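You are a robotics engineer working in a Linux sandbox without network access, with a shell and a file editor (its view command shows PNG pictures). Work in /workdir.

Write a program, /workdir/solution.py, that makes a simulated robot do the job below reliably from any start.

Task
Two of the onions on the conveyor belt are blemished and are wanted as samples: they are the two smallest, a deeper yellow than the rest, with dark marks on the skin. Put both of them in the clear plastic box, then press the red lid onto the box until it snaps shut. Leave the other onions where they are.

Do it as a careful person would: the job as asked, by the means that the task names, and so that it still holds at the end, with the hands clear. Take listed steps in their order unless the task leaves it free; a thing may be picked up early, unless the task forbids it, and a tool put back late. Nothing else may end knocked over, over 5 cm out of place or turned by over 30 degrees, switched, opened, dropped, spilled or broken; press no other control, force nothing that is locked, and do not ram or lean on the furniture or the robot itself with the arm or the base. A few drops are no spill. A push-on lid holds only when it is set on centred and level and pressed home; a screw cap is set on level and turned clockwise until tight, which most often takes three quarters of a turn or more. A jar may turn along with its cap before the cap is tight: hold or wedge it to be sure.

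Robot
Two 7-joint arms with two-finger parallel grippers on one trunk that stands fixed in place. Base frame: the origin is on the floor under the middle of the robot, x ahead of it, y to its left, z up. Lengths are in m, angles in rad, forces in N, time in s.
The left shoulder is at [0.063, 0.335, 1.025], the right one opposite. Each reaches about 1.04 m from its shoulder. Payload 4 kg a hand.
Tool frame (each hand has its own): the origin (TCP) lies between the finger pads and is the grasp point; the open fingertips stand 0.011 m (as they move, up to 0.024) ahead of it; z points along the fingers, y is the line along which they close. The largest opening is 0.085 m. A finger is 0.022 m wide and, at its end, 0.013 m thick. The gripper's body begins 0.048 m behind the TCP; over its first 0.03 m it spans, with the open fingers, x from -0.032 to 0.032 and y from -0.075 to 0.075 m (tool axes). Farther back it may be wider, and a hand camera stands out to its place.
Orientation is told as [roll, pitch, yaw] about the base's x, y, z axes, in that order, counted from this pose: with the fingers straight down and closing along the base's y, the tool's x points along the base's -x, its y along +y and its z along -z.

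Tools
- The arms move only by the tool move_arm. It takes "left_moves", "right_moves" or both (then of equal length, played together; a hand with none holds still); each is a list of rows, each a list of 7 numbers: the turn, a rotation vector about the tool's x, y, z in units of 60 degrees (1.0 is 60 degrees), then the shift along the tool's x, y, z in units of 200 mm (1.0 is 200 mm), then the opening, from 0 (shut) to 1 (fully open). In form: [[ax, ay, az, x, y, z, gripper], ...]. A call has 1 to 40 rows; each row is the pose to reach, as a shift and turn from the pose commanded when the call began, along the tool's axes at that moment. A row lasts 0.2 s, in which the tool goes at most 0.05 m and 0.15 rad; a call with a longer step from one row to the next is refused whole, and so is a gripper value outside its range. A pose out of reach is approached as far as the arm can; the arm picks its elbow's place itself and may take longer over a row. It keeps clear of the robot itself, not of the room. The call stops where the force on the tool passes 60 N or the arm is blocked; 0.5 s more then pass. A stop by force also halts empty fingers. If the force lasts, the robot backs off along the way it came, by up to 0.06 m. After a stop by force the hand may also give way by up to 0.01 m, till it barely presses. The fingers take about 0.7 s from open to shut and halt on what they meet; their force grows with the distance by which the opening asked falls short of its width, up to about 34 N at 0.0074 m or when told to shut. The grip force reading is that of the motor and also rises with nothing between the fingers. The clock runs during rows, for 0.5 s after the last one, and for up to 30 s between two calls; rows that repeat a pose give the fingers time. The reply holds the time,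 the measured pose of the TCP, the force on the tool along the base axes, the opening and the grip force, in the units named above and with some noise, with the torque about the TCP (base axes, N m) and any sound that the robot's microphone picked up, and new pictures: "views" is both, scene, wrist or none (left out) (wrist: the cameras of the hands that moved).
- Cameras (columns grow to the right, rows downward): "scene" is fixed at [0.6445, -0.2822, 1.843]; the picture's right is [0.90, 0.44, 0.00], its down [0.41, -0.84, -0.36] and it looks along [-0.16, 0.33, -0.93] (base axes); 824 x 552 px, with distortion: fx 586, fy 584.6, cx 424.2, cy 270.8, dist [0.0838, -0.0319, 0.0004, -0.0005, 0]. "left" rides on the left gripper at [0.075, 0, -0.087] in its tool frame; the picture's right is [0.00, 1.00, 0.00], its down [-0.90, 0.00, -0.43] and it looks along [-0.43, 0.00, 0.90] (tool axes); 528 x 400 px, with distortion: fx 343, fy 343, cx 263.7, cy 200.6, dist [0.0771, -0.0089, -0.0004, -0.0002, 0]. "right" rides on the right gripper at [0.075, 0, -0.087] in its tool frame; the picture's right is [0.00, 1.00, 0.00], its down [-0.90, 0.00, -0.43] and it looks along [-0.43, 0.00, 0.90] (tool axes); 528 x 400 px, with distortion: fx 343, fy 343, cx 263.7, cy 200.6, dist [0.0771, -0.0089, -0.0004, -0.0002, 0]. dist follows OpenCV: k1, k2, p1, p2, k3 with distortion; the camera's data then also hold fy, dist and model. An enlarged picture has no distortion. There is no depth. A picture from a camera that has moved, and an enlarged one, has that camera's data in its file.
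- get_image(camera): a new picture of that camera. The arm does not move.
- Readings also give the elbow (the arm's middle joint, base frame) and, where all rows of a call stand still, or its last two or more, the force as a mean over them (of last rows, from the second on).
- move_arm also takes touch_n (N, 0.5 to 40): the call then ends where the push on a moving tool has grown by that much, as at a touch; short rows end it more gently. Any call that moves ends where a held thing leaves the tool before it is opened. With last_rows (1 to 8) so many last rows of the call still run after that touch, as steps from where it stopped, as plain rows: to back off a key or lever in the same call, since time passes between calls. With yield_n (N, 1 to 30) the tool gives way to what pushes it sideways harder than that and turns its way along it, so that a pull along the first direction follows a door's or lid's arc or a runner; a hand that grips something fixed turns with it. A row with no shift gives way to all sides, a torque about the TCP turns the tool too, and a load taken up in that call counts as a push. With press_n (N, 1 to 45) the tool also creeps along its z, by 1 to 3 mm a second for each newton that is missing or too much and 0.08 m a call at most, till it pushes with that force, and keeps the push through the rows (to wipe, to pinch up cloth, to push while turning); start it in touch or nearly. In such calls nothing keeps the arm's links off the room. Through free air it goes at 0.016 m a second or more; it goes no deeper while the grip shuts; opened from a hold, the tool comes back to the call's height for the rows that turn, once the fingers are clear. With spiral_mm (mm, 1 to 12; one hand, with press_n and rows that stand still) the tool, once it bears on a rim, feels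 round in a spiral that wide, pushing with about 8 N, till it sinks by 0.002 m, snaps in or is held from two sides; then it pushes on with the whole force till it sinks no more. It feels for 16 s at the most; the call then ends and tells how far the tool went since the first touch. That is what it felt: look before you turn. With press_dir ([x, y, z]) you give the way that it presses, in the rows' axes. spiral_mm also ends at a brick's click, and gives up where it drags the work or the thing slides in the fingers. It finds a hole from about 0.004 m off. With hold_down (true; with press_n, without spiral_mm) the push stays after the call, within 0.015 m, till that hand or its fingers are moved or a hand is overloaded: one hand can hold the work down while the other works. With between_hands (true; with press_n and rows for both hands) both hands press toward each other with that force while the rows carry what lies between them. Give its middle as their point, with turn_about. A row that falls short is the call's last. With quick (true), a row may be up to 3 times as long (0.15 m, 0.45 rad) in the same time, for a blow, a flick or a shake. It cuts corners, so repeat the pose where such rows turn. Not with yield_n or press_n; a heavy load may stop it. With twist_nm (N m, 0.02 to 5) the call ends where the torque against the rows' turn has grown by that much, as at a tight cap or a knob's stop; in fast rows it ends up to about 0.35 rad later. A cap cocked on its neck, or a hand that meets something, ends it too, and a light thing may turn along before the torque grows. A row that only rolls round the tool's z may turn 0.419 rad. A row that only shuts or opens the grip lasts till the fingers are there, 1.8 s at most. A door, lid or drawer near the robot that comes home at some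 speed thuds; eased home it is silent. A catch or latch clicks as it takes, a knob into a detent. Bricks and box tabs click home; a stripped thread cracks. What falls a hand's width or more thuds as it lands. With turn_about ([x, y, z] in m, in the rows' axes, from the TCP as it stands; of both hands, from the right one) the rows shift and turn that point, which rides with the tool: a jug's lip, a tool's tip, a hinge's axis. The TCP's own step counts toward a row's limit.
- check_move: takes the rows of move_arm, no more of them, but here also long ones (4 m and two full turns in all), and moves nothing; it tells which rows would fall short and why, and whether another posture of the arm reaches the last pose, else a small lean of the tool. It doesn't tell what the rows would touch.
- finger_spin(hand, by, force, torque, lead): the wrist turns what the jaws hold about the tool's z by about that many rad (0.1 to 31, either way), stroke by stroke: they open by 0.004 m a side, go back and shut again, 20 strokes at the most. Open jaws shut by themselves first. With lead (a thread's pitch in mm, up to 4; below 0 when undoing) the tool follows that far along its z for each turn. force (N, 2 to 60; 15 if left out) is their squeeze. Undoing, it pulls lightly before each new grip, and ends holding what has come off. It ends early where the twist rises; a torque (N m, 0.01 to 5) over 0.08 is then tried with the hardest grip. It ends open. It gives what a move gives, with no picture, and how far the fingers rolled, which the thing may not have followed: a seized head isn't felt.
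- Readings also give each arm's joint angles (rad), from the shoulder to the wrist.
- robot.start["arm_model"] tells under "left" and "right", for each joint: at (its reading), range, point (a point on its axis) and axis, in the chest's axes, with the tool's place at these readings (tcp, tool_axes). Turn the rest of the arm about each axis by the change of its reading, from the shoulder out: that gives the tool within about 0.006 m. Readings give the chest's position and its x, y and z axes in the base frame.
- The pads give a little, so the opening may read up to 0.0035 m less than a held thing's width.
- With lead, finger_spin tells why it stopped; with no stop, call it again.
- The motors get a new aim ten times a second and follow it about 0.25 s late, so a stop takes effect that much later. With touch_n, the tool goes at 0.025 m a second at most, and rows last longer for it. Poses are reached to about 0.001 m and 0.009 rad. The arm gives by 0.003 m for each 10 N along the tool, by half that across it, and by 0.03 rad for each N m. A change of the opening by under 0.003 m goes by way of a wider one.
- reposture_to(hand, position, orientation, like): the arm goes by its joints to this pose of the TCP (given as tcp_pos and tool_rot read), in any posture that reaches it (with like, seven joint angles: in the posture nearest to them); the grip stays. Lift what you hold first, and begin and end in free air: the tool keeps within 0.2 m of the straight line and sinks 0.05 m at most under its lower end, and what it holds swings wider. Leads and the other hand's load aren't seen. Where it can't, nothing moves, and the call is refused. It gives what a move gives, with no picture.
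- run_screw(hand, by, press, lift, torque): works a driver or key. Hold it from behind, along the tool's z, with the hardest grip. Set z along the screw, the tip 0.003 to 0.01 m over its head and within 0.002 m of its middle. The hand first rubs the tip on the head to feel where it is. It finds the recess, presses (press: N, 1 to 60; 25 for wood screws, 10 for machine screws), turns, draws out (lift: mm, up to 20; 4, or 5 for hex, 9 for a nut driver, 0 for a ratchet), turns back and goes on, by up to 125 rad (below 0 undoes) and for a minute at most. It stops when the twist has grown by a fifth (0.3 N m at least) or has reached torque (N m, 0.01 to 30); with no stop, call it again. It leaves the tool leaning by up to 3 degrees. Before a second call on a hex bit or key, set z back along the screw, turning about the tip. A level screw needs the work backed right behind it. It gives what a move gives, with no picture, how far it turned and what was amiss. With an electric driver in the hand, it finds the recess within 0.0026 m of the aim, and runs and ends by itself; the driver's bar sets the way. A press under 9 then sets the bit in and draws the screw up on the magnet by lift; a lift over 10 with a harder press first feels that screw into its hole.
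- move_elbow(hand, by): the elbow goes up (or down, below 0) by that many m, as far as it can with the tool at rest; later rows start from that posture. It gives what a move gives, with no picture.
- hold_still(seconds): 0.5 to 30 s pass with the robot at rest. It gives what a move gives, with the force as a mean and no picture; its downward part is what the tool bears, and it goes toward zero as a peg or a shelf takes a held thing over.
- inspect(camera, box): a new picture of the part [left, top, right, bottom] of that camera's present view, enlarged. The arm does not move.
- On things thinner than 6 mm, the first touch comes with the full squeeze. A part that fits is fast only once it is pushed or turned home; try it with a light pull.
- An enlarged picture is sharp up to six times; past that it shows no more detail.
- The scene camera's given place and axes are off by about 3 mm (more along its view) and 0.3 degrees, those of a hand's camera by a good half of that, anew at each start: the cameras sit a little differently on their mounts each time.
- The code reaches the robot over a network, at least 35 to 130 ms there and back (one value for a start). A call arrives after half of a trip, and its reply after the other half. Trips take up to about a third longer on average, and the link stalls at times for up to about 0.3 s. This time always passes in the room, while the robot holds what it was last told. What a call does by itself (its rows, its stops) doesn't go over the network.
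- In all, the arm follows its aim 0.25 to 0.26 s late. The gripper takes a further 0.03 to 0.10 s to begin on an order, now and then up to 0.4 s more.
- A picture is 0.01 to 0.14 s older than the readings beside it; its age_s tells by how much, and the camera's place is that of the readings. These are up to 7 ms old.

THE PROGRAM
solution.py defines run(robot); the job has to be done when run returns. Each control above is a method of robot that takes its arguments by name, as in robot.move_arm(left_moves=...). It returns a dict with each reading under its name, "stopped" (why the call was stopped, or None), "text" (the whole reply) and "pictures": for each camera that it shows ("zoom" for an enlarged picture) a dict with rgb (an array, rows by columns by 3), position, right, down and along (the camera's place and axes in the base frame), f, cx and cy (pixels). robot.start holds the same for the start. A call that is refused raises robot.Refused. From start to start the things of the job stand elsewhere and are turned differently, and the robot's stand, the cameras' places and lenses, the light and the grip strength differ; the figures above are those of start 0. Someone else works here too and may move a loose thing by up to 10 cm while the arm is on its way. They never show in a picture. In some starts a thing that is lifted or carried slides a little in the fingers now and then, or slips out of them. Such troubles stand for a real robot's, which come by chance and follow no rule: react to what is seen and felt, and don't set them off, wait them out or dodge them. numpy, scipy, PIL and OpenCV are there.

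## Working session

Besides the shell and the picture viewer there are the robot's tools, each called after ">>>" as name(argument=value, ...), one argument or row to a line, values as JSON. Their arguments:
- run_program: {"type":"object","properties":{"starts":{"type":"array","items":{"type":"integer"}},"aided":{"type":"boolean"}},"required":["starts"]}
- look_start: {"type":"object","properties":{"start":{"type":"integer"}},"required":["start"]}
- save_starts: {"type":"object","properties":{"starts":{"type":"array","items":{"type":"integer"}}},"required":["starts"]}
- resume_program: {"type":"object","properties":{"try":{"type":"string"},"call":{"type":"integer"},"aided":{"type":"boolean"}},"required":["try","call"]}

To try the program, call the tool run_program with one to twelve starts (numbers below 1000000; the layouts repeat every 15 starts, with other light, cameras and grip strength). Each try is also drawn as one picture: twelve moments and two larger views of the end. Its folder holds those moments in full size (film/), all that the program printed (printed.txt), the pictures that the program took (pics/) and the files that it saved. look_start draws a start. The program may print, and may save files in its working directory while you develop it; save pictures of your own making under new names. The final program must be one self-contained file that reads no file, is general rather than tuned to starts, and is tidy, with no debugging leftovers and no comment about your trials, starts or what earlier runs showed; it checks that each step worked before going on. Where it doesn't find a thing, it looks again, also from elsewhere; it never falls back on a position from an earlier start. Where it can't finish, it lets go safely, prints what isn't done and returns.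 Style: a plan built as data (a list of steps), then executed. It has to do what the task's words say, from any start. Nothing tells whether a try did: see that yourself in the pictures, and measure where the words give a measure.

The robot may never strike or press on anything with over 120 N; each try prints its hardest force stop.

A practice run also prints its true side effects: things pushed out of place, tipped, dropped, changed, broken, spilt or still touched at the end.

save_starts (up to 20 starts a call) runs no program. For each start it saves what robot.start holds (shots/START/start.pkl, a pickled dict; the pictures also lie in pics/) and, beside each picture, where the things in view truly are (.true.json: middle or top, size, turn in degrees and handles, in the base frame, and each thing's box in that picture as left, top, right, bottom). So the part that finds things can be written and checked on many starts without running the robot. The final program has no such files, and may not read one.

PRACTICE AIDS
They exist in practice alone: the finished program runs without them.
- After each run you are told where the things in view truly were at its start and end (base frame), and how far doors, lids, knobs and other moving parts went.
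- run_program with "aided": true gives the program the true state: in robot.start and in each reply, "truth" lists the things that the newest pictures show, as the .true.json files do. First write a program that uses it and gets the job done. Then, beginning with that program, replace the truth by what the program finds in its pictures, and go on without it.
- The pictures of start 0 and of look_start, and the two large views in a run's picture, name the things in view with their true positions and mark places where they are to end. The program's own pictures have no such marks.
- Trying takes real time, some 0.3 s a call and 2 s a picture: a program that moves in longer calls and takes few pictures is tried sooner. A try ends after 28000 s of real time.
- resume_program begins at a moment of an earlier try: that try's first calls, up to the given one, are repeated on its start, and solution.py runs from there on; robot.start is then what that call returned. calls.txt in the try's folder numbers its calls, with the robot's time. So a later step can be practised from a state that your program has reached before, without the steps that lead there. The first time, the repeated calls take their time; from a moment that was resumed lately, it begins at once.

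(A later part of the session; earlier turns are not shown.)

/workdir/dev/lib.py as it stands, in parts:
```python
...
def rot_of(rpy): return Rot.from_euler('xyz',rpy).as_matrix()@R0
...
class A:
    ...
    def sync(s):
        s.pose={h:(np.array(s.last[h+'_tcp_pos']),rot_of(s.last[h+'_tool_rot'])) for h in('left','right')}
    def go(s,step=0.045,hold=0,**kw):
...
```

>>> run_program(
  starts=[0],
  aided=true,
)

```text
start 0: the program ran to its end; ended at 12 s after 8 calls; force stops 0; side effects: none; picture: runs/002_start0/film.png
truly, at the start (base frame, m): blemished onion middle [0.728, 0.219, 0.882], turned 29.0 degrees; sample box middle [0.547, 0.072, 0.899], turned -144.0 degrees; blemished onion middle [0.757, -0.181, 0.882], turned -65.0 degrees; lid middle [0.59, -0.228, 0.868], turned 0.0 degrees
truly, at the end (base frame, m): blemished onion middle [0.728, 0.219, 0.882], turned 29.0 degrees; sample box middle [0.547, 0.072, 0.899], turned -144.0 degrees; blemished onion middle [0.757, -0.181, 0.882], turned -65.0 degrees; onion middle [0.728, 0.123, 0.885], turned 0.0 degrees; lid middle [0.59, -0.228, 0.868], turned 0.0 degrees; onion middle [0.815, -0.024, 0.887], turned 0.0 degrees; onion middle [0.674, -0.388, 0.883], turned 0.0 degrees; onion middle [0.859, 0.076, 0.881], turned 0.0 degrees
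ay([-0.159 ,  0.3277, -0.9313]), 'f': 2158.1, 'cx': 471.1, 'cy': -375.5, 'age_s': 0.044}
time_s: 3.0
left_tcp_pos: [0.3271, 0.1858, 1.2077]
left_tool_rot: [0.0, 0.0, 0.0]
left_ft_force: [0.5, -0.4, 0.1]
left_torque: [-0.03, 0.01, -0.01]
left_opening: 0.0849
left_finger_force: 0.0
left_joint angles: [0.529, -0.007, 0.038, 1.347, 0.0, 1.801, 2.651]
left_elbow: [0.0585, 0.3336, 1.4453]
right_tcp_pos: [0.5741, -0.2277, 1.033]
right_tool_rot: [-0.002, 0.009, 0.002]
right_ft_force: [-0.9, -0.1, 0.4]
right_torque: [-0.01, -0.01, 0.02]
right_opening: 0.085
right_finger_force: 0.1
right_joint angles: [0.248, 0.536, 0.098, 1.175, -0.051, 1.442, 2.986]
right_elbow: [0.2695, -0.2827, 1.387]
right joints allow a turn about the tool's z of: [6.283, -0.175]
chest position: [-0.0001, 0.0, 1.0248]
chest axes: [[1.0, 0.0, 0.0], [0.0, 1.0, 0.0], [0.0, 0.0, 1.0]]
[ 0.44075532 -0.228       0.90831415] [0.0, 1.4911289324259474, 3.141592653589793]
every row is in reach
time_s: 6.9
left_tcp_pos: [0.327, 0.1858, 1.2077]
left_tool_rot: [0.0, 0.0, 0.0]
left_ft_force: [-0.3, -0.8, -0.3]
left_torque: [-0.01, 0.01, 0.0]
left_opening: 0.0849
left_finger_force: 0.1
left_joint angles: [0.529, -0.007, 0.038, 1.347, 0.0, 1.801, 2.651]
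left_elbow: [0.0585, 0.3336, 1.4453]
right_tcp_pos: [0.4497, -0.2281, 0.9695]
right_tool_rot: [0.002, -0.698, -0.003]
right_ft_force: [-0.9, 0.3, 0.0]
right_torque: [0.01, 0.01, 0.01]
right_opening: 0.085
right_finger_force: 0.2
right_joint angles: [0.641, 0.024, 0.159, 2.409, 1.349, 0.307, 1.417]
right_elbow: [0.0726, -0.3283, 1.4468]
right joints allow a turn about the tool's z of: [4.363, -1.571]
chest position: [-0.0001, 0.0, 1.0248]
chest axes: [[1.0, 0.0, 0.0], [0.0, 1.0, 0.0], [0.0, 0.0, 1.0]]
time_s: 12.3
left_tcp_pos: [0.5476, 0.0719, 1.0694]
left_tool_rot: [0.003, 0.003, 0.633]
left_ft_force: [-0.3, -0.9, 0.7]
left_torque: [0.0, -0.02, 0.04]
left_opening: 0.0849
left_finger_force: 0.0
left_joint angles: [0.545, 0.602, 0.134, 0.946, -0.079, 1.602, 2.072]
left_elbow: [0.27, 0.2102, 1.3707]
right_tcp_pos: [0.4487, -0.2287, 1.1007]
right_tool_rot: [0.002, 0.0, -0.002]
right_ft_force: [0.7, 0.6, 0.3]
right_torque: [0.0, 0.01, 0.01]
right_opening: 0.085
right_finger_force: 0.1
right_joint angles: [0.585, 0.215, 0.431, 1.454, -0.091, 1.491, 2.985]
right_elbow: [0.1413, -0.2864, 1.4358]
left joints allow a turn about the tool's z of: [1.047, -5.585]
chest position: [-0.0002, 0.0, 1.0248]
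chest axes: [[1.0, 0.0, 0.0002], [0.0, 1.0, 0.0], [-0.0002, 0.0, 1.0]]
```

```bash
cd /workdir; ls -R runs | head -80; head -c 2500 runs/002_start0/printed.txt; cat runs/002_start0/calls.txt
```

```text
runs:
002_start0

runs/002_start0:
calls.txt
film
film.png
pics
printed.txt
solution.py

runs/002_start0/film:
00_0s.png
01_0s.png
02_7s.png
03_7s.png
04_7s.png
05_7s.png
06_12s.png
07_12s.png
08_12s.png
09_12s.png
10_12s.png
11_12s.png

runs/002_start0/pics:
000_left.json
000_left.png
000_right.json
000_right.png
000_scene.json
000_scene.png
001_zoom.json
001_zoom.png
002_zoom.json
002_zoom.png
003_right.json
003_right.png
005_right.json
005_right.png
005_scene.json
005_scene.png
006_zoom.json
006_zoom.png
008_left.json
008_left.png
008_scene.json
008_scene.png
[{'name': 'blemished onion', 'centre': [0.728, 0.219, 0.882], 'size': [0.065, 0.064, 0.065], 'yaw': 29.0, 'tilt': 0, 'foot_top_z': [0.85, 0.915]}, {'name': 'sample box', 'centre': [0.547, 0.072, 0.899], 'size': [0.202, 0.132, 0.098], 'yaw': -144.0, 'tilt': 0, 'foot_top_z': [0.85, 0.948]}, {'name': 'blemished onion', 'centre': [0.757, -0.181, 0.882], 'size': [0.067, 0.065, 0.064], 'yaw': -65.0, 'tilt': 0, 'foot_top_z': [0.85, 0.914]}, {'name': 'lid', 'centre': [0.59, -0.228, 0.868], 'size': [0.21, 0.14, 0.017], 'yaw': 0.0, 'tilt': 0, 'foot_top_z': [0.86, 0.877]}]
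3.68 times; it has an f, cx and cy of its own
{'position': array([ 0.6445, -0.2822,  1.843 ]), 'right': array([0.8997, 0.4365, 0.    ]), 'down': array([ 0.4065, -0.8379, -0.3642]), 'along': array([-0.159 ,  0.3277, -0.9313]), 'f': 2158.1, 'cx': 471.1, 'cy': -375.5, 'age_s': 0.044}
time_s: 3.0
left_tcp_pos: [0.3271, 0.1858, 1.2077]
left_tool_rot: [0.0, 0.0, 0.0]
left_ft_force: [0.5, -0.4, 0.1]
left_torque: [-0.03, 0.01, -0.01]
left_opening: 0.0849
left_finger_force: 0.0
left_joint angles: [0.529, -0.007, 0.038, 1.347, 0.0, 1.801, 2.651]
left_elbow: [0.0585, 0.3336, 1.4453]
right_tcp_pos: [0.5741, -0.2277, 1.033]
right_tool_rot: [-0.002, 0.009, 0.002]
right_ft_force: [-0.9, -0.1, 0.4]
right_torque: [-0.01, -0.01, 0.02]
right_opening: 0.085
right_finger_force: 0.1
right_joint angles: [0.248, 0.536, 0.098, 1.175, -0.051, 1.442, 2.986]
right_elbow: [0.2695, -0.2827, 1.387]
right joints allow a turn about the tool's z of: [6.283, -0.175]
chest position: [-0.0001, 0.0, 1.0248]
chest axes: [[1.0, 0.0, 0.0], [0.0, 1.0, 0.0], [0.0, 0.0, 1.0]]
[ 0.44075532 -0.228       0.90831415] [0.0, 1.4911289324259474, 3.141592653589793]
every row is in reach
time_s: 6.9
left_tcp_pos: [0.327, 0.1858, 1.2077]
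left_tool_rot: [0.0, 0.0, 0.0]
left_ft_force: [-0.3, -0.8, -0.3]
left_torque: [-0.01, 0.01, 0.0]
left_opening: 0.0849
left_finger_force: 0.1
left_joint angles: [0.529, -0.007, 0.038, 1.347, 0.0, 1.801, 2.651]
left_elbow: [0.0585, 0.3336, 1.4453]
right_tcp_pos: [0.4497, -0.2281, 0.9695]
right_tool_rot: [0.002, -0.698, -0.003]
right_ft_force: [-0.9, 0.3, 0.0]
right_torque: [0.01, 0.01, 0.01]
right_opening: 0.085
right_finger_force: 0.2
right_joint angles: [0.641, 0.024, 0.159, 2.409, 1.349, 0.307, 1.417]
right_elbow: [0.0726, -0.3283, 1.4468]
right joints allow a turn about the tool's z of: [4.363, -1.571]
chest position: [-0.0001, 0.0, 1.0248]
chest axes: [[1.0, 0.0, 0.0], [0.0, 1.0, 0.0], [0.0, 0.0, 1.0]]
time_s: 12.31 0.1 s inspect
2 0.2 s inspect
3 3.0 s move_arm
4 3.1 s check_move
5 6.9 s move_arm
6 7.0 s inspect
7 10.3 s move_arm
8 12.3 s move_arm
```

```bash
cd /workdir; cat > dev/m.py <<'E'
import cv2,numpy as np,sys
# usage: m.py out cols height files...
out,cols,H=sys.argv[1],int(sys.argv[2]),int(sys.argv[3])
ims=[]
for f in sys.argv[4:]:
    im=cv2.imread(f); s=H/im.shape[0]
    im=cv2.resize(im,None,fx=s,fy=s,interpolation=cv2.INTER_AREA if s<1 else cv2.INTER_CUBIC)
    t=f.split('/'); cv2.putText(im,(t[1] if len(t)>2 else '')+' '+t[-1][:-4],(4,16),0,0.5,(0,255,0),1)
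    ims.append(im)
W=max(i.shape[1] for i in ims);H=max(i.shape[0] for i in ims)
ims=[cv2.copyMakeBorder(i,0,H-i.shape[0],0,W-i.shape[1],0) for i in ims]
while len(ims)%cols: ims.append(ims[0]*0)
cv2.imwrite(out,np.vstack([np.hstack(ims[i:i+cols]) for i in range(0,len(ims),cols)]))
E
P=runs/002_start0/pics; python3 dev/m.py dev/a.png 3 480 $P/001_zoom.png $P/002_zoom.png $P/003_right.png $P/005_right.png $P/006_zoom.png $P/008_left.png
```

```text
(no output)
```

View /workdir/dev/a.png

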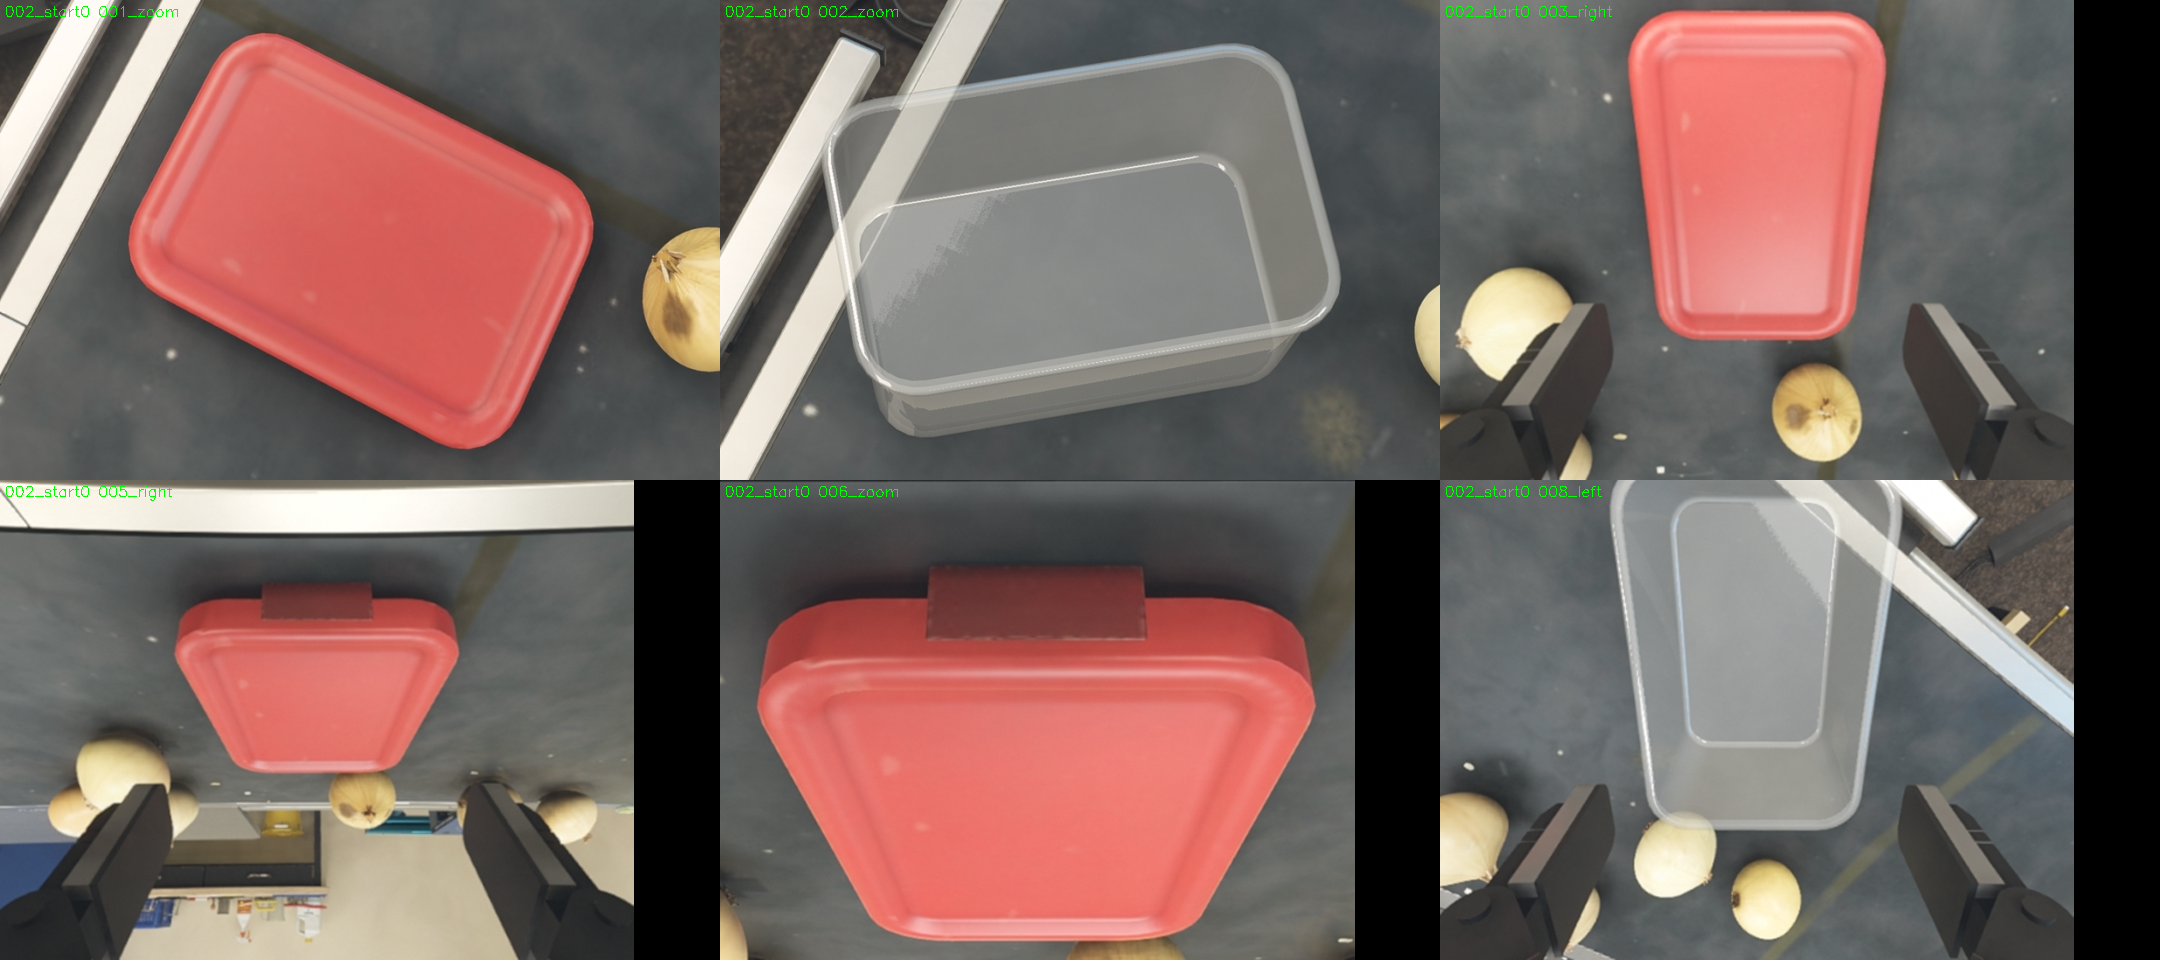

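```bash
cd /workdir; cat dev/lib.py > solution.py; cat >> solution.py <<'E'
def run(robot):
    a=A(robot)
    R=rot_of([0,0,0])
    def probe(x,y,g=0,z0=0.915,R=R,name=''):
        a.go(right=([x,y,z0],R,g),hold=3)
        r=a.go(right=([x,y,0.85],R,g),step=0.002,touch_n=2.0)
        print(name,x,y,g,r['right_tcp_pos'],r['right_ft_force'],r['right_opening'])
        a.sync()
        a.go(right=([x,y,z0],R,g))
    a.go(right=([0.59,-0.228,1.0],R,0))
    probe(0.59,-0.11,name='belt shut')
    probe(0.59,-0.11,g=0.3,name='belt .3')
    probe(0.59,-0.228,name='centre')
    for dy in [0.03,0.036,0.04,0.044,0.048,0.055,0.065,0.075,0.08]:
        probe(0.59,-0.228+dy,name='y %.3f'%dy)
    for dx in [0.07,0.076,0.08,0.09,0.1]:
        probe(0.59+dx,-0.228,name='x %.3f'%dx)
    print(robot.get_image(camera='scene')['truth'])
E
```

```text
(no output)
```

>>> run_program(
  starts=[0],
  aided=true,
)

```text
start 0: the program ran to its end; ended at 97 s after 53 calls; force stops 0; side effects: none; picture: runs/003_start0/film.png
truly, at the start (base frame, m): blemished onion middle [0.728, 0.219, 0.882], turned 29.0 degrees; sample box middle [0.547, 0.072, 0.899], turned -144.0 degrees; blemished onion middle [0.757, -0.181, 0.882], turned -65.0 degrees; lid middle [0.59, -0.228, 0.868], turned 0.0 degrees
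truly, at the end (base frame, m): blemished onion middle [0.728, 0.219, 0.882], turned 29.0 degrees; sample box middle [0.547, 0.072, 0.899], turned -144.0 degrees; blemished onion middle [0.757, -0.181, 0.882], turned -65.0 degrees; lid middle [0.589, -0.221, 0.868], turned 1.0 degrees; onion middle [0.674, -0.388, 0.883], turned 0.0 degrees; onion middle [0.816, -0.402, 0.886], turned 0.0 degrees; onion middle [0.815, -0.024, 0.887], turned 0.0 degrees; onion middle [0.859, 0.076, 0.881], turned 0.0 degrees; onion middle [0.728, 0.123, 0.885], turned 0.0 degrees

STOP stopped in row 12 (right hand): the force on the tool changed by as much as was asked; the commanded pose now lies on the row's line, as far along as the tool got
x 0.070 0.6599999999999999 -0.228 0 [0.6601, -0.2286, 0.8968] [0.5, 0.4, 0.3] 0.0002
STOP stopped in row 11 (right hand): the force on the tool changed by as much as was asked; the commanded pose now lies on the row's line, as far along as the tool got
x 0.076 0.6659999999999999 -0.228 0 [0.6653, -0.2272, 0.8969] [0.3, 0.1, 0.3] 0.0002
STOP stopped in row 11 (right hand): the force on the tool changed by as much as was asked; the commanded pose now lies on the row's line, as far along as the tool got
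x 0.080 0.6699999999999999 -0.228 0 [0.6707, -0.2289, 0.8968] [-0.2, -0.3, 0.9] 0.0002
STOP stopped in row 9 (right hand): the force on the tool changed by as much as was asked; the commanded pose now lies on the row's line, as far along as the tool got
x 0.090 0.6799999999999999 -0.228 0 [0.68, -0.2277, 0.9007] [-0.7, -0.3, 0.5] 0.0002
STOP stopped in row 10 (right hand): the force on the tool changed by as much as was asked; the commanded pose now lies on the row's line, as far along as the tool got
x 0.100 0.69 -0.228 0 [0.6904, -0.228, 0.9005] [0.1, 0.3, 0.1] 0.0002
[{'name': 'blemished onion', 'centre': [0.728, 0.219, 0.882], 'size': [0.065, 0.064, 0.065], 'yaw': 29.0, 'tilt': 0, 'foot_top_z': [0.85, 0.915]}, {'name': 'sample box', 'centre': [0.547, 0.072, 0.899], 'size': [0.202, 0.132, 0.098], 'yaw': -144.0, 'tilt': 0, 'foot_top_z': [0.85, 0.948]}, {'name': 'blemished onion', 'centre': [0.757, -0.181, 0.882], 'size': [0.067, 0.065, 0.064], 'yaw': -65.0, 'tilt': 0, 'foot_top_z': [0.85, 0.914]}, {'name': 'lid', 'centre': [0.589, -0.221, 0.868], 'size': [0.21, 0.14, 0.017], 'yaw': 1.0, 'tilt': 0, 'foot_top_z': [0.86, 0.877]}, {'name': 'onion', 'centre': [0.674, -0.388, 0.883], 'size': [0.075, 0.072, 0.067], 'yaw': 0.0, 'tilt': 0, 'foot_top_z': [0.85, 0.917]}, {'name': 'onion', 'centre': [0.816, -0.402, 0.886], 'size': [0.071, 0.073, 0.072], 'yaw': 0.0, 'tilt': 0, 'foot_top_z': [0.85, 0.922]}, {'name': 'onion', 'centre': [0.815, -0.024, 0.887], 'size': [0.073, 0.082, 0.073], 'yaw': 0.0, 'tilt': 0, 'foot_top_z': [0.85, 0.923]}, {'name': 'onion', 'centre': [0.859, 0.076, 0.881], 'size': [0.076, 0.069, 0.061], 'yaw': 0.0, 'tilt': 0, 'foot_top_z': [0.85, 0.911]}, {'name': 'onion', 'centre': [0.728, 0.123, 0.885], 'size': [0.073, 0.066, 0.071], 'yaw': 0.0, 'tilt': 0, 'foot_top_z':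 [0.85, 0.921]}]
```

```bash
cd /workdir; cat runs/003*/printed.txt | grep -v STOP;  grep STOP runs/003*/printed.txt | head -2
```

```text
belt shut 0.59 -0.11 0 [0.5897, -0.1101, 0.8738] [0.3, -0.5, 0.5] 0.0
belt .3 0.59 -0.11 0.3 [0.5901, -0.1092, 0.8739] [-0.6, 0.2, 0.0] 0.0259
centre 0.59 -0.228 0 [0.59, -0.2286, 0.8967] [-0.2, 0.0, 0.8] 0.0002
y 0.030 0.59 -0.198 0 [0.5901, -0.198, 0.8968] [-0.1, -1.2, 0.7] 0.0002
y 0.036 0.59 -0.192 0 [0.5898, -0.1919, 0.897] [-0.2, 0.8, 0.7] 0.0002
y 0.040 0.59 -0.188 0 [0.5899, -0.1878, 0.8968] [0.2, -0.9, 1.2] 0.0002
y 0.044 0.59 -0.184 0 [0.5897, -0.1835, 0.8965] [0.9, 0.3, 0.8] 0.0002
y 0.048 0.59 -0.18 0 [0.5904, -0.1808, 0.8961] [0.3, 0.3, 1.3] 0.0002
y 0.055 0.59 -0.17300000000000001 0 [0.5905, -0.1732, 0.8926] [1.2, -0.1, 0.0] 0.0002
y 0.065 0.59 -0.163 0 [0.5894, -0.1634, 0.892] [-0.1, 0.5, 0.5] 0.0002
y 0.075 0.59 -0.15300000000000002 0 [0.5898, -0.1534, 0.8928] [-0.6, -0.7, -0.1] 0.0002
y 0.080 0.59 -0.14800000000000002 0 [0.5901, -0.1467, 0.8918] [-0.5, -0.5, 0.9] 0.0002
x 0.070 0.6599999999999999 -0.228 0 [0.6601, -0.2286, 0.8968] [0.5, 0.4, 0.3] 0.0002
x 0.076 0.6659999999999999 -0.228 0 [0.6653, -0.2272, 0.8969] [0.3, 0.1, 0.3] 0.0002
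x 0.080 0.6699999999999999 -0.228 0 [0.6707, -0.2289, 0.8968] [-0.2, -0.3, 0.9] 0.0002
x 0.090 0.6799999999999999 -0.228 0 [0.68, -0.2277, 0.9007] [-0.7, -0.3, 0.5] 0.0002
x 0.100 0.69 -0.228 0 [0.6904, -0.228, 0.9005] [0.1, 0.3, 0.1] 0.0002
[{'name': 'blemished onion', 'centre': [0.728, 0.219, 0.882], 'size': [0.065, 0.064, 0.065], 'yaw': 29.0, 'tilt': 0, 'foot_top_z': [0.85, 0.915]}, {'name': 'sample box', 'centre': [0.547, 0.072, 0.899], 'size': [0.202, 0.132, 0.098], 'yaw': -144.0, 'tilt': 0, 'foot_top_z': [0.85, 0.948]}, {'name': 'blemished onion', 'centre': [0.757, -0.181, 0.882], 'size': [0.067, 0.065, 0.064], 'yaw': -65.0, 'tilt': 0, 'foot_top_z': [0.85, 0.914]}, {'name': 'lid', 'centre': [0.589, -0.221, 0.868], 'size': [0.21, 0.14, 0.017], 'yaw': 1.0, 'tilt': 0, 'foot_top_z': [0.86, 0.877]}, {'name': 'onion', 'centre': [0.674, -0.388, 0.883], 'size': [0.075, 0.072, 0.067], 'yaw': 0.0, 'tilt': 0, 'foot_top_z': [0.85, 0.917]}, {'name': 'onion', 'centre': [0.816, -0.402, 0.886], 'size': [0.071, 0.073, 0.072], 'yaw': 0.0, 'tilt': 0, 'foot_top_z': [0.85, 0.922]}, {'name': 'onion', 'centre': [0.815, -0.024, 0.887], 'size': [0.073, 0.082, 0.073], 'yaw': 0.0, 'tilt': 0, 'foot_top_z': [0.85, 0.923]}, {'name': 'onion', 'centre': [0.859, 0.076, 0.881], 'size': [0.076, 0.069, 0.061], 'yaw': 0.0, 'tilt': 0, 'foot_top_z': [0.85, 0.911]}, {'name': 'onion', 'centre': [0.728, 0.123, 0.885], 'size': [0.073, 0.066, 0.071], 'yaw': 0.0, 'tilt': 0, 'foot_top_z': [0.85, 0.921]}]
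STOP stopped in row 23 (right hand): the force on the tool changed by as much as was asked; the commanded pose now lies on the row's line, as far along as the tool got
STOP stopped in row 23 (right hand): the force on the tool changed by as much as was asked; the commanded pose now lies on the row's line, as far along as the tool got
```

```bash
cd /workdir; cat > dev/lib.py <<'E'
import numpy as np, cv2, math, pickle
from scipy.spatial.transform import Rotation as Rot
R0=np.diag([-1.0,1.0,-1.0])
SH={'left':np.array([0.063,0.335,1.025]),'right':np.array([0.063,-0.335,1.025])}
D=math.radians
def rot_of(rpy): return Rot.from_euler('xyz',rpy).as_matrix()@R0
def rpy_of(R): return Rot.from_matrix(R@R0).as_euler('xyz').tolist()
def wrap(a): return (a+math.pi)%(2*math.pi)-math.pi
def ori(yaw,sw=(0,0,0)): return Rot.from_rotvec(sw).as_matrix()@Rot.from_euler('z',yaw).as_matrix()@R0
def split(h,p,R):
    z=R[:,2]; ax=np.cross([0,0,-1],z); n=np.linalg.norm(ax)
    sw=ax/n*math.atan2(n,-z[2]) if n>1e-9 else np.zeros(3)
    M=Rot.from_rotvec(-sw).as_matrix()@R@R0
    yaw=math.atan2(M[1,0],M[0,0])
    w=p-0.31*z-SH[h]; mid=math.atan2(w[1],w[0])+math.pi
    return mid+wrap(yaw-mid),sw
class A:
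    def __init__(s,robot):
        s.r=robot; s.last=robot.start; s.sync(); s.pics=[]
    def sync(s):
        s.pose={h:(np.array(s.last[h+'_tcp_pos']),rot_of(s.last[h+'_tool_rot'])) for h in('left','right')}
    def go(s,h,p,R,g,step=0.045,hold=0,**kw):
        p=np.array(p,float);p0,Ra=s.pose[h]
        y0,s0=split(h,p0,Ra);y1,s1=split(h,p,R)
        n=max(1,math.ceil(np.linalg.norm(p-p0)/step),math.ceil(math.hypot(y1-y0,np.linalg.norm(s1-s0))/0.13))
        rows=[]
        for k in range(1,n+1):
            t=k/n
            Rk=ori(y0+(y1-y0)*t,s0+(s1-s0)*t)
            rows.append([*map(float,Rot.from_matrix(Ra.T@Rk).as_rotvec()/(math.pi/3)),*map(float,Ra.T@(p-p0)*t/0.2),float(g)])
        kw[h+'_moves']=rows+[rows[-1]]*hold
        s.pose[h]=(p,R)
        s.last=s.r.move_arm(**kw)
        if s.last['stopped']:
            print('STOP',s.last['stopped'][:90]); s.sync()
        return s.last
    def show(s,h,tag=''):
        r=s.last
        print(tag,r['time_s'],r[h+'_tcp_pos'],r[h+'_tool_rot'],'F',r[h+'_ft_force'],'T',r[h+'_torque'],r[h+'_opening'],r[h+'_finger_force'],{k:v for k,v in r.items() if 'sound' in k})
    def truth(s,*names):
        T=s.r.get_image(camera='scene')['truth']
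        for t in T:
            if t['name'] in names: print('   ',t)
        return T
E
cat dev/lib.py > solution.py; cat >> solution.py <<'E'
def run(robot):
    a=A(robot)
    a.go('left',[0.32,0.55,1.2],ori(D(120)),1)
    h='right'
    R=ori(D(270))
    a.go(h,[0.492,-0.228,1.05],ori(D(180)),0.45)
    a.go(h,[0.492,-0.228,0.92],R,0.45,views='wrist'); a.show(h)
    a.go(h,[0.492,-0.228,0.89],R,0.45,step=0.002,touch_n=2); a.show(h,'touch')
    a.sync(); p=a.pose[h][0].copy(); p[:2]=0.492,-0.228
    a.go(h,p,R,0,hold=4,views='wrist'); a.show(h,'shut')
    a.truth('lid')
    a.go(h,p+[0,0,0.03],R,0,step=0.01,hold=3,views='wrist'); a.show(h,'lift')
    a.truth('lid')
    a.go(h,[0.492,-0.228,1.02],R,0,step=0.02,hold=3,views='wrist'); a.show(h,'lift')
    a.truth('lid')
    y=D(36); u=np.array([math.cos(y),math.sin(y),0]); c=np.array([0.547,0.072,0])
    R=ori(D(270)+y)
    q=c-0.098*u
    a.go(h,q+[0,0,1.02],R,0,step=0.02,hold=3,views='both'); a.show(h,'over')
    a.truth('lid','sample box')
    a.go(h,q+[0,0,0.96],R,0,step=0.002,touch_n=3,views='wrist'); a.show(h,'down'); print(a.last['text'])
    a.truth('lid','sample box')
    robot.inspect(camera='scene',box=[391,207,541,327])
    a.sync();p=a.pose[h][0].copy()
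    a.go(h,p,R,0.4,hold=4); a.show(h,'open')
    a.go(h,p+[0,0,0.06],R,0.4,views='wrist'); 
    a.truth('lid','sample box')
    robot.inspect(camera='scene',box=[391,207,541,327])
    a.go(h,c+[0,0,1.01],R,0,hold=3)
    a.go(h,c+[0,0,0.96],R,0,step=0.002,touch_n=3); a.show(h,'touch')
    for f in (10,20,30,45):
        a.sync();p=a.pose[h][0].copy()
        a.go(h,p,R,0,hold=8,press_n=f); a.show(h,'press%d'%f); print([l for l in a.last['text'].split('\n') if not l.startswith(('left','right','chest'))])
        a.truth('lid','sample box')
    a.sync();p=a.pose[h][0].copy()
    a.go(h,p+[0,0,0.1],R,0,views='both')
    a.truth('lid','sample box')
    robot.inspect(camera='scene',box=[391,207,541,327])
E
```

```text
(no output)
```

>>> run_program(
  starts=[0],
  aided=true,
)

```text
start 0: the program ran to its end; ended at 54 s after 32 calls; force stops 0; side effects: none; picture: runs/004_start0/film.png
truly, at the start (base frame, m): blemished onion middle [0.728, 0.219, 0.882], turned 29.0 degrees; sample box middle [0.547, 0.072, 0.899], turned -144.0 degrees; blemished onion middle [0.757, -0.181, 0.882], turned -65.0 degrees; lid middle [0.59, -0.228, 0.868], turned 0.0 degrees
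truly, at the end (base frame, m): blemished onion middle [0.728, 0.219, 0.882], turned 29.0 degrees; sample box middle [0.548, 0.073, 0.899], turned -144.0 degrees; blemished onion middle [0.757, -0.181, 0.882], turned -65.0 degrees; lid middle [0.548, 0.073, 0.948], turned 36.0 degrees; onion middle [0.728, 0.123, 0.885], turned 0.0 degrees; onion middle [0.815, -0.024, 0.887], turned 0.0 degrees; onion middle [0.859, 0.076, 0.881], turned 0.0 degrees
.939] F [0.3, 0.0, -0.8] T [0.0, -0.01, -0.02] 0.0339 0.0 {}
    {'name': 'sample box', 'centre': [0.547, 0.072, 0.899], 'size': [0.202, 0.132, 0.098], 'yaw': -144.0, 'tilt': 0, 'foot_top_z': [0.85, 0.948]}
    {'name': 'lid', 'centre': [0.547, 0.072, 0.948], 'size': [0.21, 0.14, 0.017], 'yaw': 36.0, 'tilt': 0, 'foot_top_z': [0.939, 0.956]}
STOP stopped in row 20 (right hand): the force on the tool changed by as much as was asked; the
touch 42.2 [0.5476, 0.0716, 0.976] [0.002, 0.002, -0.939] F [-0.2, -0.7, 0.8] T [-0.02, 0.0, -0.02] 0.0001 24.2 {}
press10 44.6 [0.5475, 0.0718, 0.9758] [0.007, -0.005, -0.95] F [-2.4, -2.5, 9.6] T [0.0, 0.06, 0.04] 0.0001 23.8 {}
['time_s: 44.6']
    {'name': 'sample box', 'centre': [0.547, 0.072, 0.899], 'size': [0.202, 0.132, 0.098], 'yaw': -144.0, 'tilt': 0, 'foot_top_z': [0.85, 0.948]}
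    {'name': 'lid', 'centre': [0.547, 0.072, 0.948], 'size': [0.21, 0.14, 0.017], 'yaw': 36.0, 'tilt': 0, 'foot_top_z': [0.939, 0.956]}
press20 47.2 [0.5478, 0.0719, 0.9756] [0.003, 0.0, -0.941] F [-1.2, -3.0, 20.3] T [-0.08, 0.03, 0.0] 0.0001 23.9 {}
['time_s: 47.2']
    {'name': 'sample box', 'centre': [0.547, 0.072, 0.899], 'size': [0.202, 0.132, 0.098], 'yaw': -144.0, 'tilt': 0, 'foot_top_z': [0.85, 0.948]}
    {'name': 'lid', 'centre': [0.547, 0.072, 0.948], 'size': [0.21, 0.14, 0.017], 'yaw': 36.0, 'tilt': 0, 'foot_top_z': [0.939, 0.956]}
press30 49.7 [0.5479, 0.072, 0.9755] [0.009, 0.001, -0.941] F [-4.1, -4.0, 29.5] T [-0.13, 0.08, 0.06] 0.0001 24.2 {}
['time_s: 49.7']
    {'name': 'sample box', 'centre': [0.547, 0.072, 0.899], 'size': [0.202, 0.132, 0.098], 'yaw': -144.0, 'tilt': 0, 'foot_top_z': [0.85, 0.948]}
    {'name': 'lid', 'centre': [0.548, 0.073, 0.948], 'size': [0.21, 0.14, 0.017], 'yaw': 36.0, 'tilt': 0, 'foot_top_z': [0.939, 0.956]}
press45 52.2 [0.5478, 0.0724, 0.9752] [0.01, -0.002, -0.941] F [-7.6, -7.8, 44.2] T [-0.14, 0.2, 0.05] 0.0001 23.8 {}
['time_s: 52.2']
    {'name': 'sample box', 'centre': [0.548, 0.073, 0.899], 'size': [0.202, 0.132, 0.098], 'yaw': -144.0, 'tilt': 0, 'foot_top_z': [0.85, 0.948]}
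    {'name': 'lid', 'centre': [0.548, 0.073, 0.947], 'size': [0.21, 0.14, 0.017], 'yaw': 36.0, 'tilt': 0, 'foot_top_z': [0.939, 0.956]}
    {'name': 'sample box', 'centre': [0.548, 0.073, 0.899], 'size': [0.202, 0.132, 0.098], 'yaw': -144.0, 'tilt': 0, 'foot_top_z': [0.85, 0.948]}
    {'name': 'lid', 'centre': [0.548, 0.073, 0.948], 'size': [0.21, 0.14, 0.017], 'yaw': 36.0, 'tilt': 0, 'foot_top_z': [0.939, 0.956]}
```

```bash
cd /workdir; cat runs/004*/printed.txt | grep -v '^left' | cut -c1-260; ls runs/004*/pics/*png
```

```text
 13.0 [0.4917, -0.2284, 0.9195] [-0.002, -0.003, -1.573] F [-0.2, 0.6, -0.7] T [-0.01, -0.02, -0.03] 0.0377 0.1 {}
STOP stopped in row 15 (right hand): the force on the tool changed by as much as was asked; the
touch 16.6 [0.492, -0.2279, 0.8959] [0.0, -0.004, -1.574] F [0.4, 0.1, 0.5] T [0.03, 0.0, 0.02] 0.0377 0.0 {}
shut 18.2 [0.4924, -0.2277, 0.8973] [0.002, 0.003, -1.569] F [-0.3, -0.1, 2.6] T [-0.09, -0.08, -0.02] 0.0119 33.3 {}
    {'name': 'lid', 'centre': [0.591, -0.228, 0.868], 'size': [0.21, 0.14, 0.017], 'yaw': 0.0, 'tilt': 0, 'foot_top_z': [0.86, 0.877]}
lift 20.4 [0.4922, -0.2288, 0.9259] [-0.004, 0.005, -1.569] F [0.3, 0.0, -0.6] T [-0.02, 0.06, -0.04] 0.0119 33.6 {}
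    {'name': 'lid', 'centre': [0.591, -0.229, 0.897], 'size': [0.21, 0.14, 0.017], 'yaw': 0.0, 'tilt': 0, 'foot_top_z': [0.888, 0.906]}
lift 22.7 [0.4914, -0.229, 1.0199] [-0.004, 0.005, -1.569] F [0.4, -0.4, -0.3] T [-0.02, 0.06, -0.01] 0.0119 33.7 {}
    {'name': 'lid', 'centre': [0.59, -0.229, 0.991], 'size': [0.21, 0.14, 0.017], 'yaw': 0.0, 'tilt': 0, 'foot_top_z': [0.982, 1.0]}
over 26.7 [0.4666, 0.0137, 1.0215] [0.0, 0.004, -0.939] F [-0.7, 0.1, -0.9] T [-0.02, 0.05, -0.03] 0.0119 33.4 {}
    {'name': 'sample box', 'centre': [0.547, 0.072, 0.899], 'size': [0.202, 0.132, 0.098], 'yaw': -144.0, 'tilt': 0, 'foot_top_z': [0.85, 0.948]}
    {'name': 'lid', 'centre': [0.547, 0.072, 0.993], 'size': [0.21, 0.14, 0.017], 'yaw': 36.0, 'tilt': 0, 'foot_top_z': [0.984, 1.001]}
STOP stopped in row 25 (right hand): the force on the tool changed by as much as was asked; the
down 32.6 [0.4666, 0.0142, 0.9764] [0.002, 0.004, -0.939] F [0.2, 0.3, 1.4] T [-0.05, 0.04, 0.02] 0.0119 33.7 {}
time_s: 32.6
right_tcp_pos: [0.4666, 0.0142, 0.9764]
right_tool_rot: [0.002, 0.004, -0.939]
right_ft_force: [0.2, 0.3, 1.4]
right_torque: [-0.05, 0.04, 0.02]
right_opening: 0.0119
right_finger_force: 33.7
right_joint angles: [0.632, 0.586, -0.119, 1.278, 0.066, 1.278, 1.454]
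right_elbow: [0.2512, -0.1978, 1.3749]
right joints allow a turn about the tool's z of: [5.236, -2.269]
chest position: [-0.0001, 0.0, 1.0248]
chest axes: [[1.0, 0.0, 0.0], [0.0, 1.0, 0.0], [0.0, 0.0, 1.0]]
stopped in row 25 (right hand): the force on the tool changed by as much as was asked; the commanded pose now lies on the row's line, as far along as the tool got
    {'name': 'sample box', 'centre': [0.547, 0.072, 0.899], 'size': [0.202, 0.132, 0.098], 'yaw': -144.0, 'tilt': 0, 'foot_top_z': [0.85, 0.948]}
    {'name': 'lid', 'centre': [0.547, 0.072, 0.948], 'size': [0.21, 0.14, 0.017], 'yaw': 36.0, 'tilt': 0, 'foot_top_z': [0.939, 0.956]}
open 34.5 [0.4665, 0.0143, 0.9765] [0.002, 0.004, -0.939] F [0.3, 0.0, -0.8] T [0.0, -0.01, -0.02] 0.0339 0.0 {}
    {'name': 'sample box', 'centre': [0.547, 0.072, 0.899], 'size': [0.202, 0.132, 0.098], 'yaw': -144.0, 'tilt': 0, 'foot_top_z': [0.85, 0.948]}
    {'name': 'lid', 'centre': [0.547, 0.072, 0.948], 'size': [0.21, 0.14, 0.017], 'yaw': 36.0, 'tilt': 0, 'foot_top_z': [0.939, 0.956]}
STOP stopped in row 20 (right hand): the force on the tool changed by as much as was asked; the
touch 42.2 [0.5476, 0.0716, 0.976] [0.002, 0.002, -0.939] F [-0.2, -0.7, 0.8] T [-0.02, 0.0, -0.02] 0.0001 24.2 {}
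press10 44.6 [0.5475, 0.0718, 0.9758] [0.007, -0.005, -0.95] F [-2.4, -2.5, 9.6] T [0.0, 0.06, 0.04] 0.0001 23.8 {}
['time_s: 44.6']
    {'name': 'sample box', 'centre': [0.547, 0.072, 0.899], 'size': [0.202, 0.132, 0.098], 'yaw': -144.0, 'tilt': 0, 'foot_top_z': [0.85, 0.948]}
    {'name': 'lid', 'centre': [0.547, 0.072, 0.948], 'size': [0.21, 0.14, 0.017], 'yaw': 36.0, 'tilt': 0, 'foot_top_z': [0.939, 0.956]}
press20 47.2 [0.5478, 0.0719, 0.9756] [0.003, 0.0, -0.941] F [-1.2, -3.0, 20.3] T [-0.08, 0.03, 0.0] 0.0001 23.9 {}
['time_s: 47.2']
    {'name': 'sample box', 'centre': [0.547, 0.072, 0.899], 'size': [0.202, 0.132, 0.098], 'yaw': -144.0, 'tilt': 0, 'foot_top_z': [0.85, 0.948]}
    {'name': 'lid', 'centre': [0.547, 0.072, 0.948], 'size': [0.21, 0.14, 0.017], 'yaw': 36.0, 'tilt': 0, 'foot_top_z': [0.939, 0.956]}
press30 49.7 [0.5479, 0.072, 0.9755] [0.009, 0.001, -0.941] F [-4.1, -4.0, 29.5] T [-0.13, 0.08, 0.06] 0.0001 24.2 {}
['time_s: 49.7']
    {'name': 'sample box', 'centre': [0.547, 0.072, 0.899], 'size': [0.202, 0.132, 0.098], 'yaw': -144.0, 'tilt': 0, 'foot_top_z': [0.85, 0.948]}
    {'name': 'lid', 'centre': [0.548, 0.073, 0.948], 'size': [0.21, 0.14, 0.017], 'yaw': 36.0, 'tilt': 0, 'foot_top_z': [0.939, 0.956]}
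press45 52.2 [0.5478, 0.0724, 0.9752] [0.01, -0.002, -0.941] F [-7.6, -7.8, 44.2] T [-0.14, 0.2, 0.05] 0.0001 23.8 {}
['time_s: 52.2']
    {'name': 'sample box', 'centre': [0.548, 0.073, 0.899], 'size': [0.202, 0.132, 0.098], 'yaw': -144.0, 'tilt': 0, 'foot_top_z': [0.85, 0.948]}
    {'name': 'lid', 'centre': [0.548, 0.073, 0.947], 'size': [0.21, 0.14, 0.017], 'yaw': 36.0, 'tilt': 0, 'foot_top_z': [0.939, 0.956]}
    {'name': 'sample box', 'centre': [0.548, 0.073, 0.899], 'size': [0.202, 0.132, 0.098], 'yaw': -144.0, 'tilt': 0, 'foot_top_z': [0.85, 0.948]}
    {'name': 'lid', 'centre': [0.548, 0.073, 0.948], 'size': [0.21, 0.14, 0.017], 'yaw': 36.0, 'tilt': 0, 'foot_top_z': [0.939, 0.956]}
runs/004_start0/pics/000_left.png
runs/004_start0/pics/000_right.png
runs/004_start0/pics/000_scene.png
runs/004_start0/pics/004_right.png
runs/004_start0/pics/007_right.png
runs/004_start0/pics/008_scene.png
runs/004_start0/pics/009_right.png
runs/004_start0/pics/010_scene.png
runs/004_start0/pics/011_right.png
runs/004_start0/pics/012_scene.png
runs/004_start0/pics/013_right.png
runs/004_start0/pics/013_scene.png
runs/004_start0/pics/014_scene.png
runs/004_start0/pics/015_right.png
runs/004_start0/pics/017_scene.png
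runs/004_start0/pics/018_zoom.png
runs/004_start0/pics/020_right.png
runs/004_start0/pics/021_scene.png
runs/004_start0/pics/022_zoom.png
runs/004_start0/pics/027_scene.png
runs/004_start0/pics/029_scene.png
runs/004_start0/pics/031_scene.png
runs/004_start0/pics/033_scene.png
runs/004_start0/pics/034_right.png
runs/004_start0/pics/034_scene.png
runs/004_start0/pics/035_scene.png
runs/004_start0/pics/036_zoom.png
```

```bash
cd /workdir; P=runs/004_start0/pics; python3 dev/m.py dev/a.png 3 420 $P/004_right.png $P/011_right.png $P/013_right.png $P/015_right.png $P/018_zoom.png $P/036_zoom.png
```

```text
(no output)
```

View /workdir/dev/a.png

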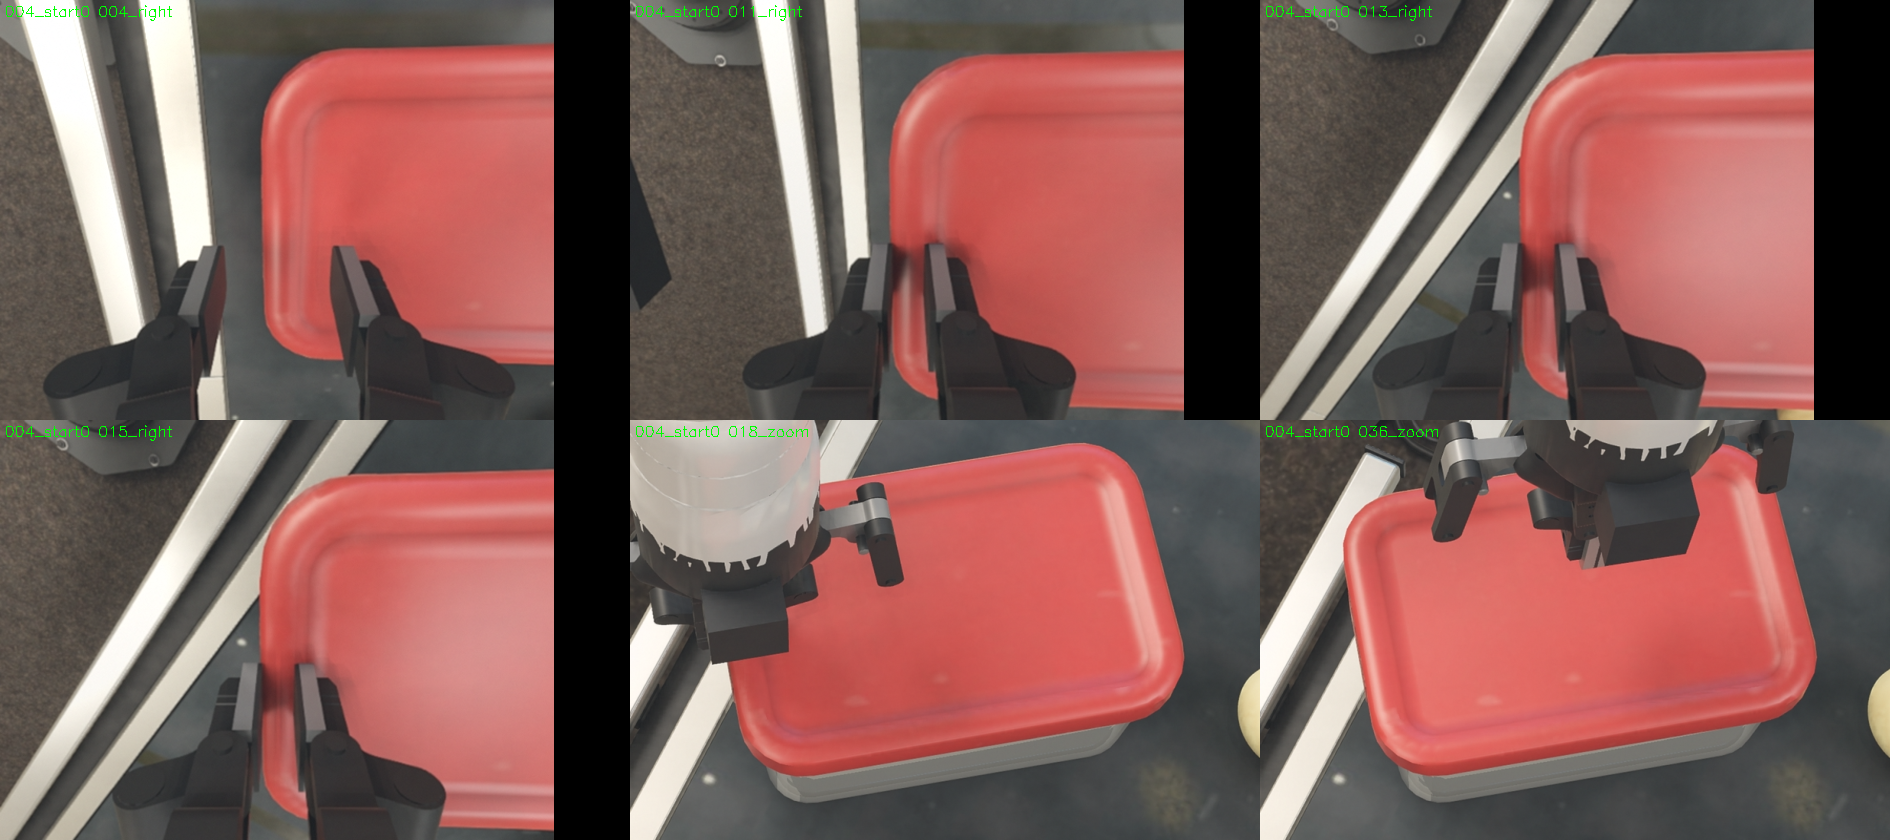

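```bash
cd /workdir; tail -5 runs/004*/calls.txt; cat dev/lib.py > solution.py; cat >> solution.py <<'E'
def run(robot):
    a=A(robot)
    h='right'
    y=D(36); u=np.array([math.cos(y),math.sin(y),0]); c=np.array([0.548,0.073,0])
    R=ori(D(270)+y)
    def extra(): print('  ',[l for l in a.last['text'].split('\n') if not l.startswith(('left_','right_','chest','time'))], [k for k in a.last if not k.startswith(('left','right','chest'))])
    a.go('left',[0.66,0.20,1.08],ori(D(150)),1)
    a.go('left',[0.32,0.55,1.2],ori(D(120)),1)
    for s in (-0.095,0.095):
        q=c+s*u
        a.go(h,q+[0,0,1.01],R,0,hold=3)
        a.go(h,q+[0,0,0.96],R,0,step=0.002,touch_n=3); a.show(h,'touch'); extra()
        for f in (10,20,30,45):
            a.sync();p=a.pose[h][0].copy()
            a.go(h,p,R,0,hold=8,press_n=f); a.show(h,'press%d'%f); extra()
            a.truth('lid')
        a.sync();p=a.pose[h][0].copy()
        a.go(h,p+[0,0,0.04],R,0); extra()
        a.truth('lid','sample box')
    # side view of the tab
    a.go(h,c+[0,0,1.1],R,0.4)
    a.go(h,c-0.098*u+[0,0,1.0],R,0.4)
    a.go(h,c-0.098*u+[0,0,0.96],R,0.4,step=0.002,touch_n=2); a.show(h,'t')
    a.sync();p=a.pose[h][0].copy()
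    a.go(h,p,R,0,hold=4)
    a.go(h,p+[0,0,0.02],R,0,step=0.004,hold=3,views='wrist'); a.show(h,'pull'); extra()
    a.truth('lid','sample box')
    a.go(h,p,R,0,step=0.004,hold=3); a.show(h,'back'); extra()
    a.go(h,p,R,0.4,hold=4)
    a.go(h,p+[0,0,0.1],R,0.4)
E
sed -i "/a.go('left'/d" solution.py
```

```text
28 52.2 s move_arm
29 52.3 s get_image
30 53.7 s move_arm
31 53.8 s get_image
32 53.9 s inspect
```

>>> resume_program(
  try="004_start0",
  call=34,
  aided=true,
)

```text
refused: call: 1 to 32 in that try
```

```bash
cd /workdir; cat runs/005*/printed.txt | grep -v '^left' | cut -c1-260
```

```text
cat: 'runs/005*/printed.txt': No such file or directory
```

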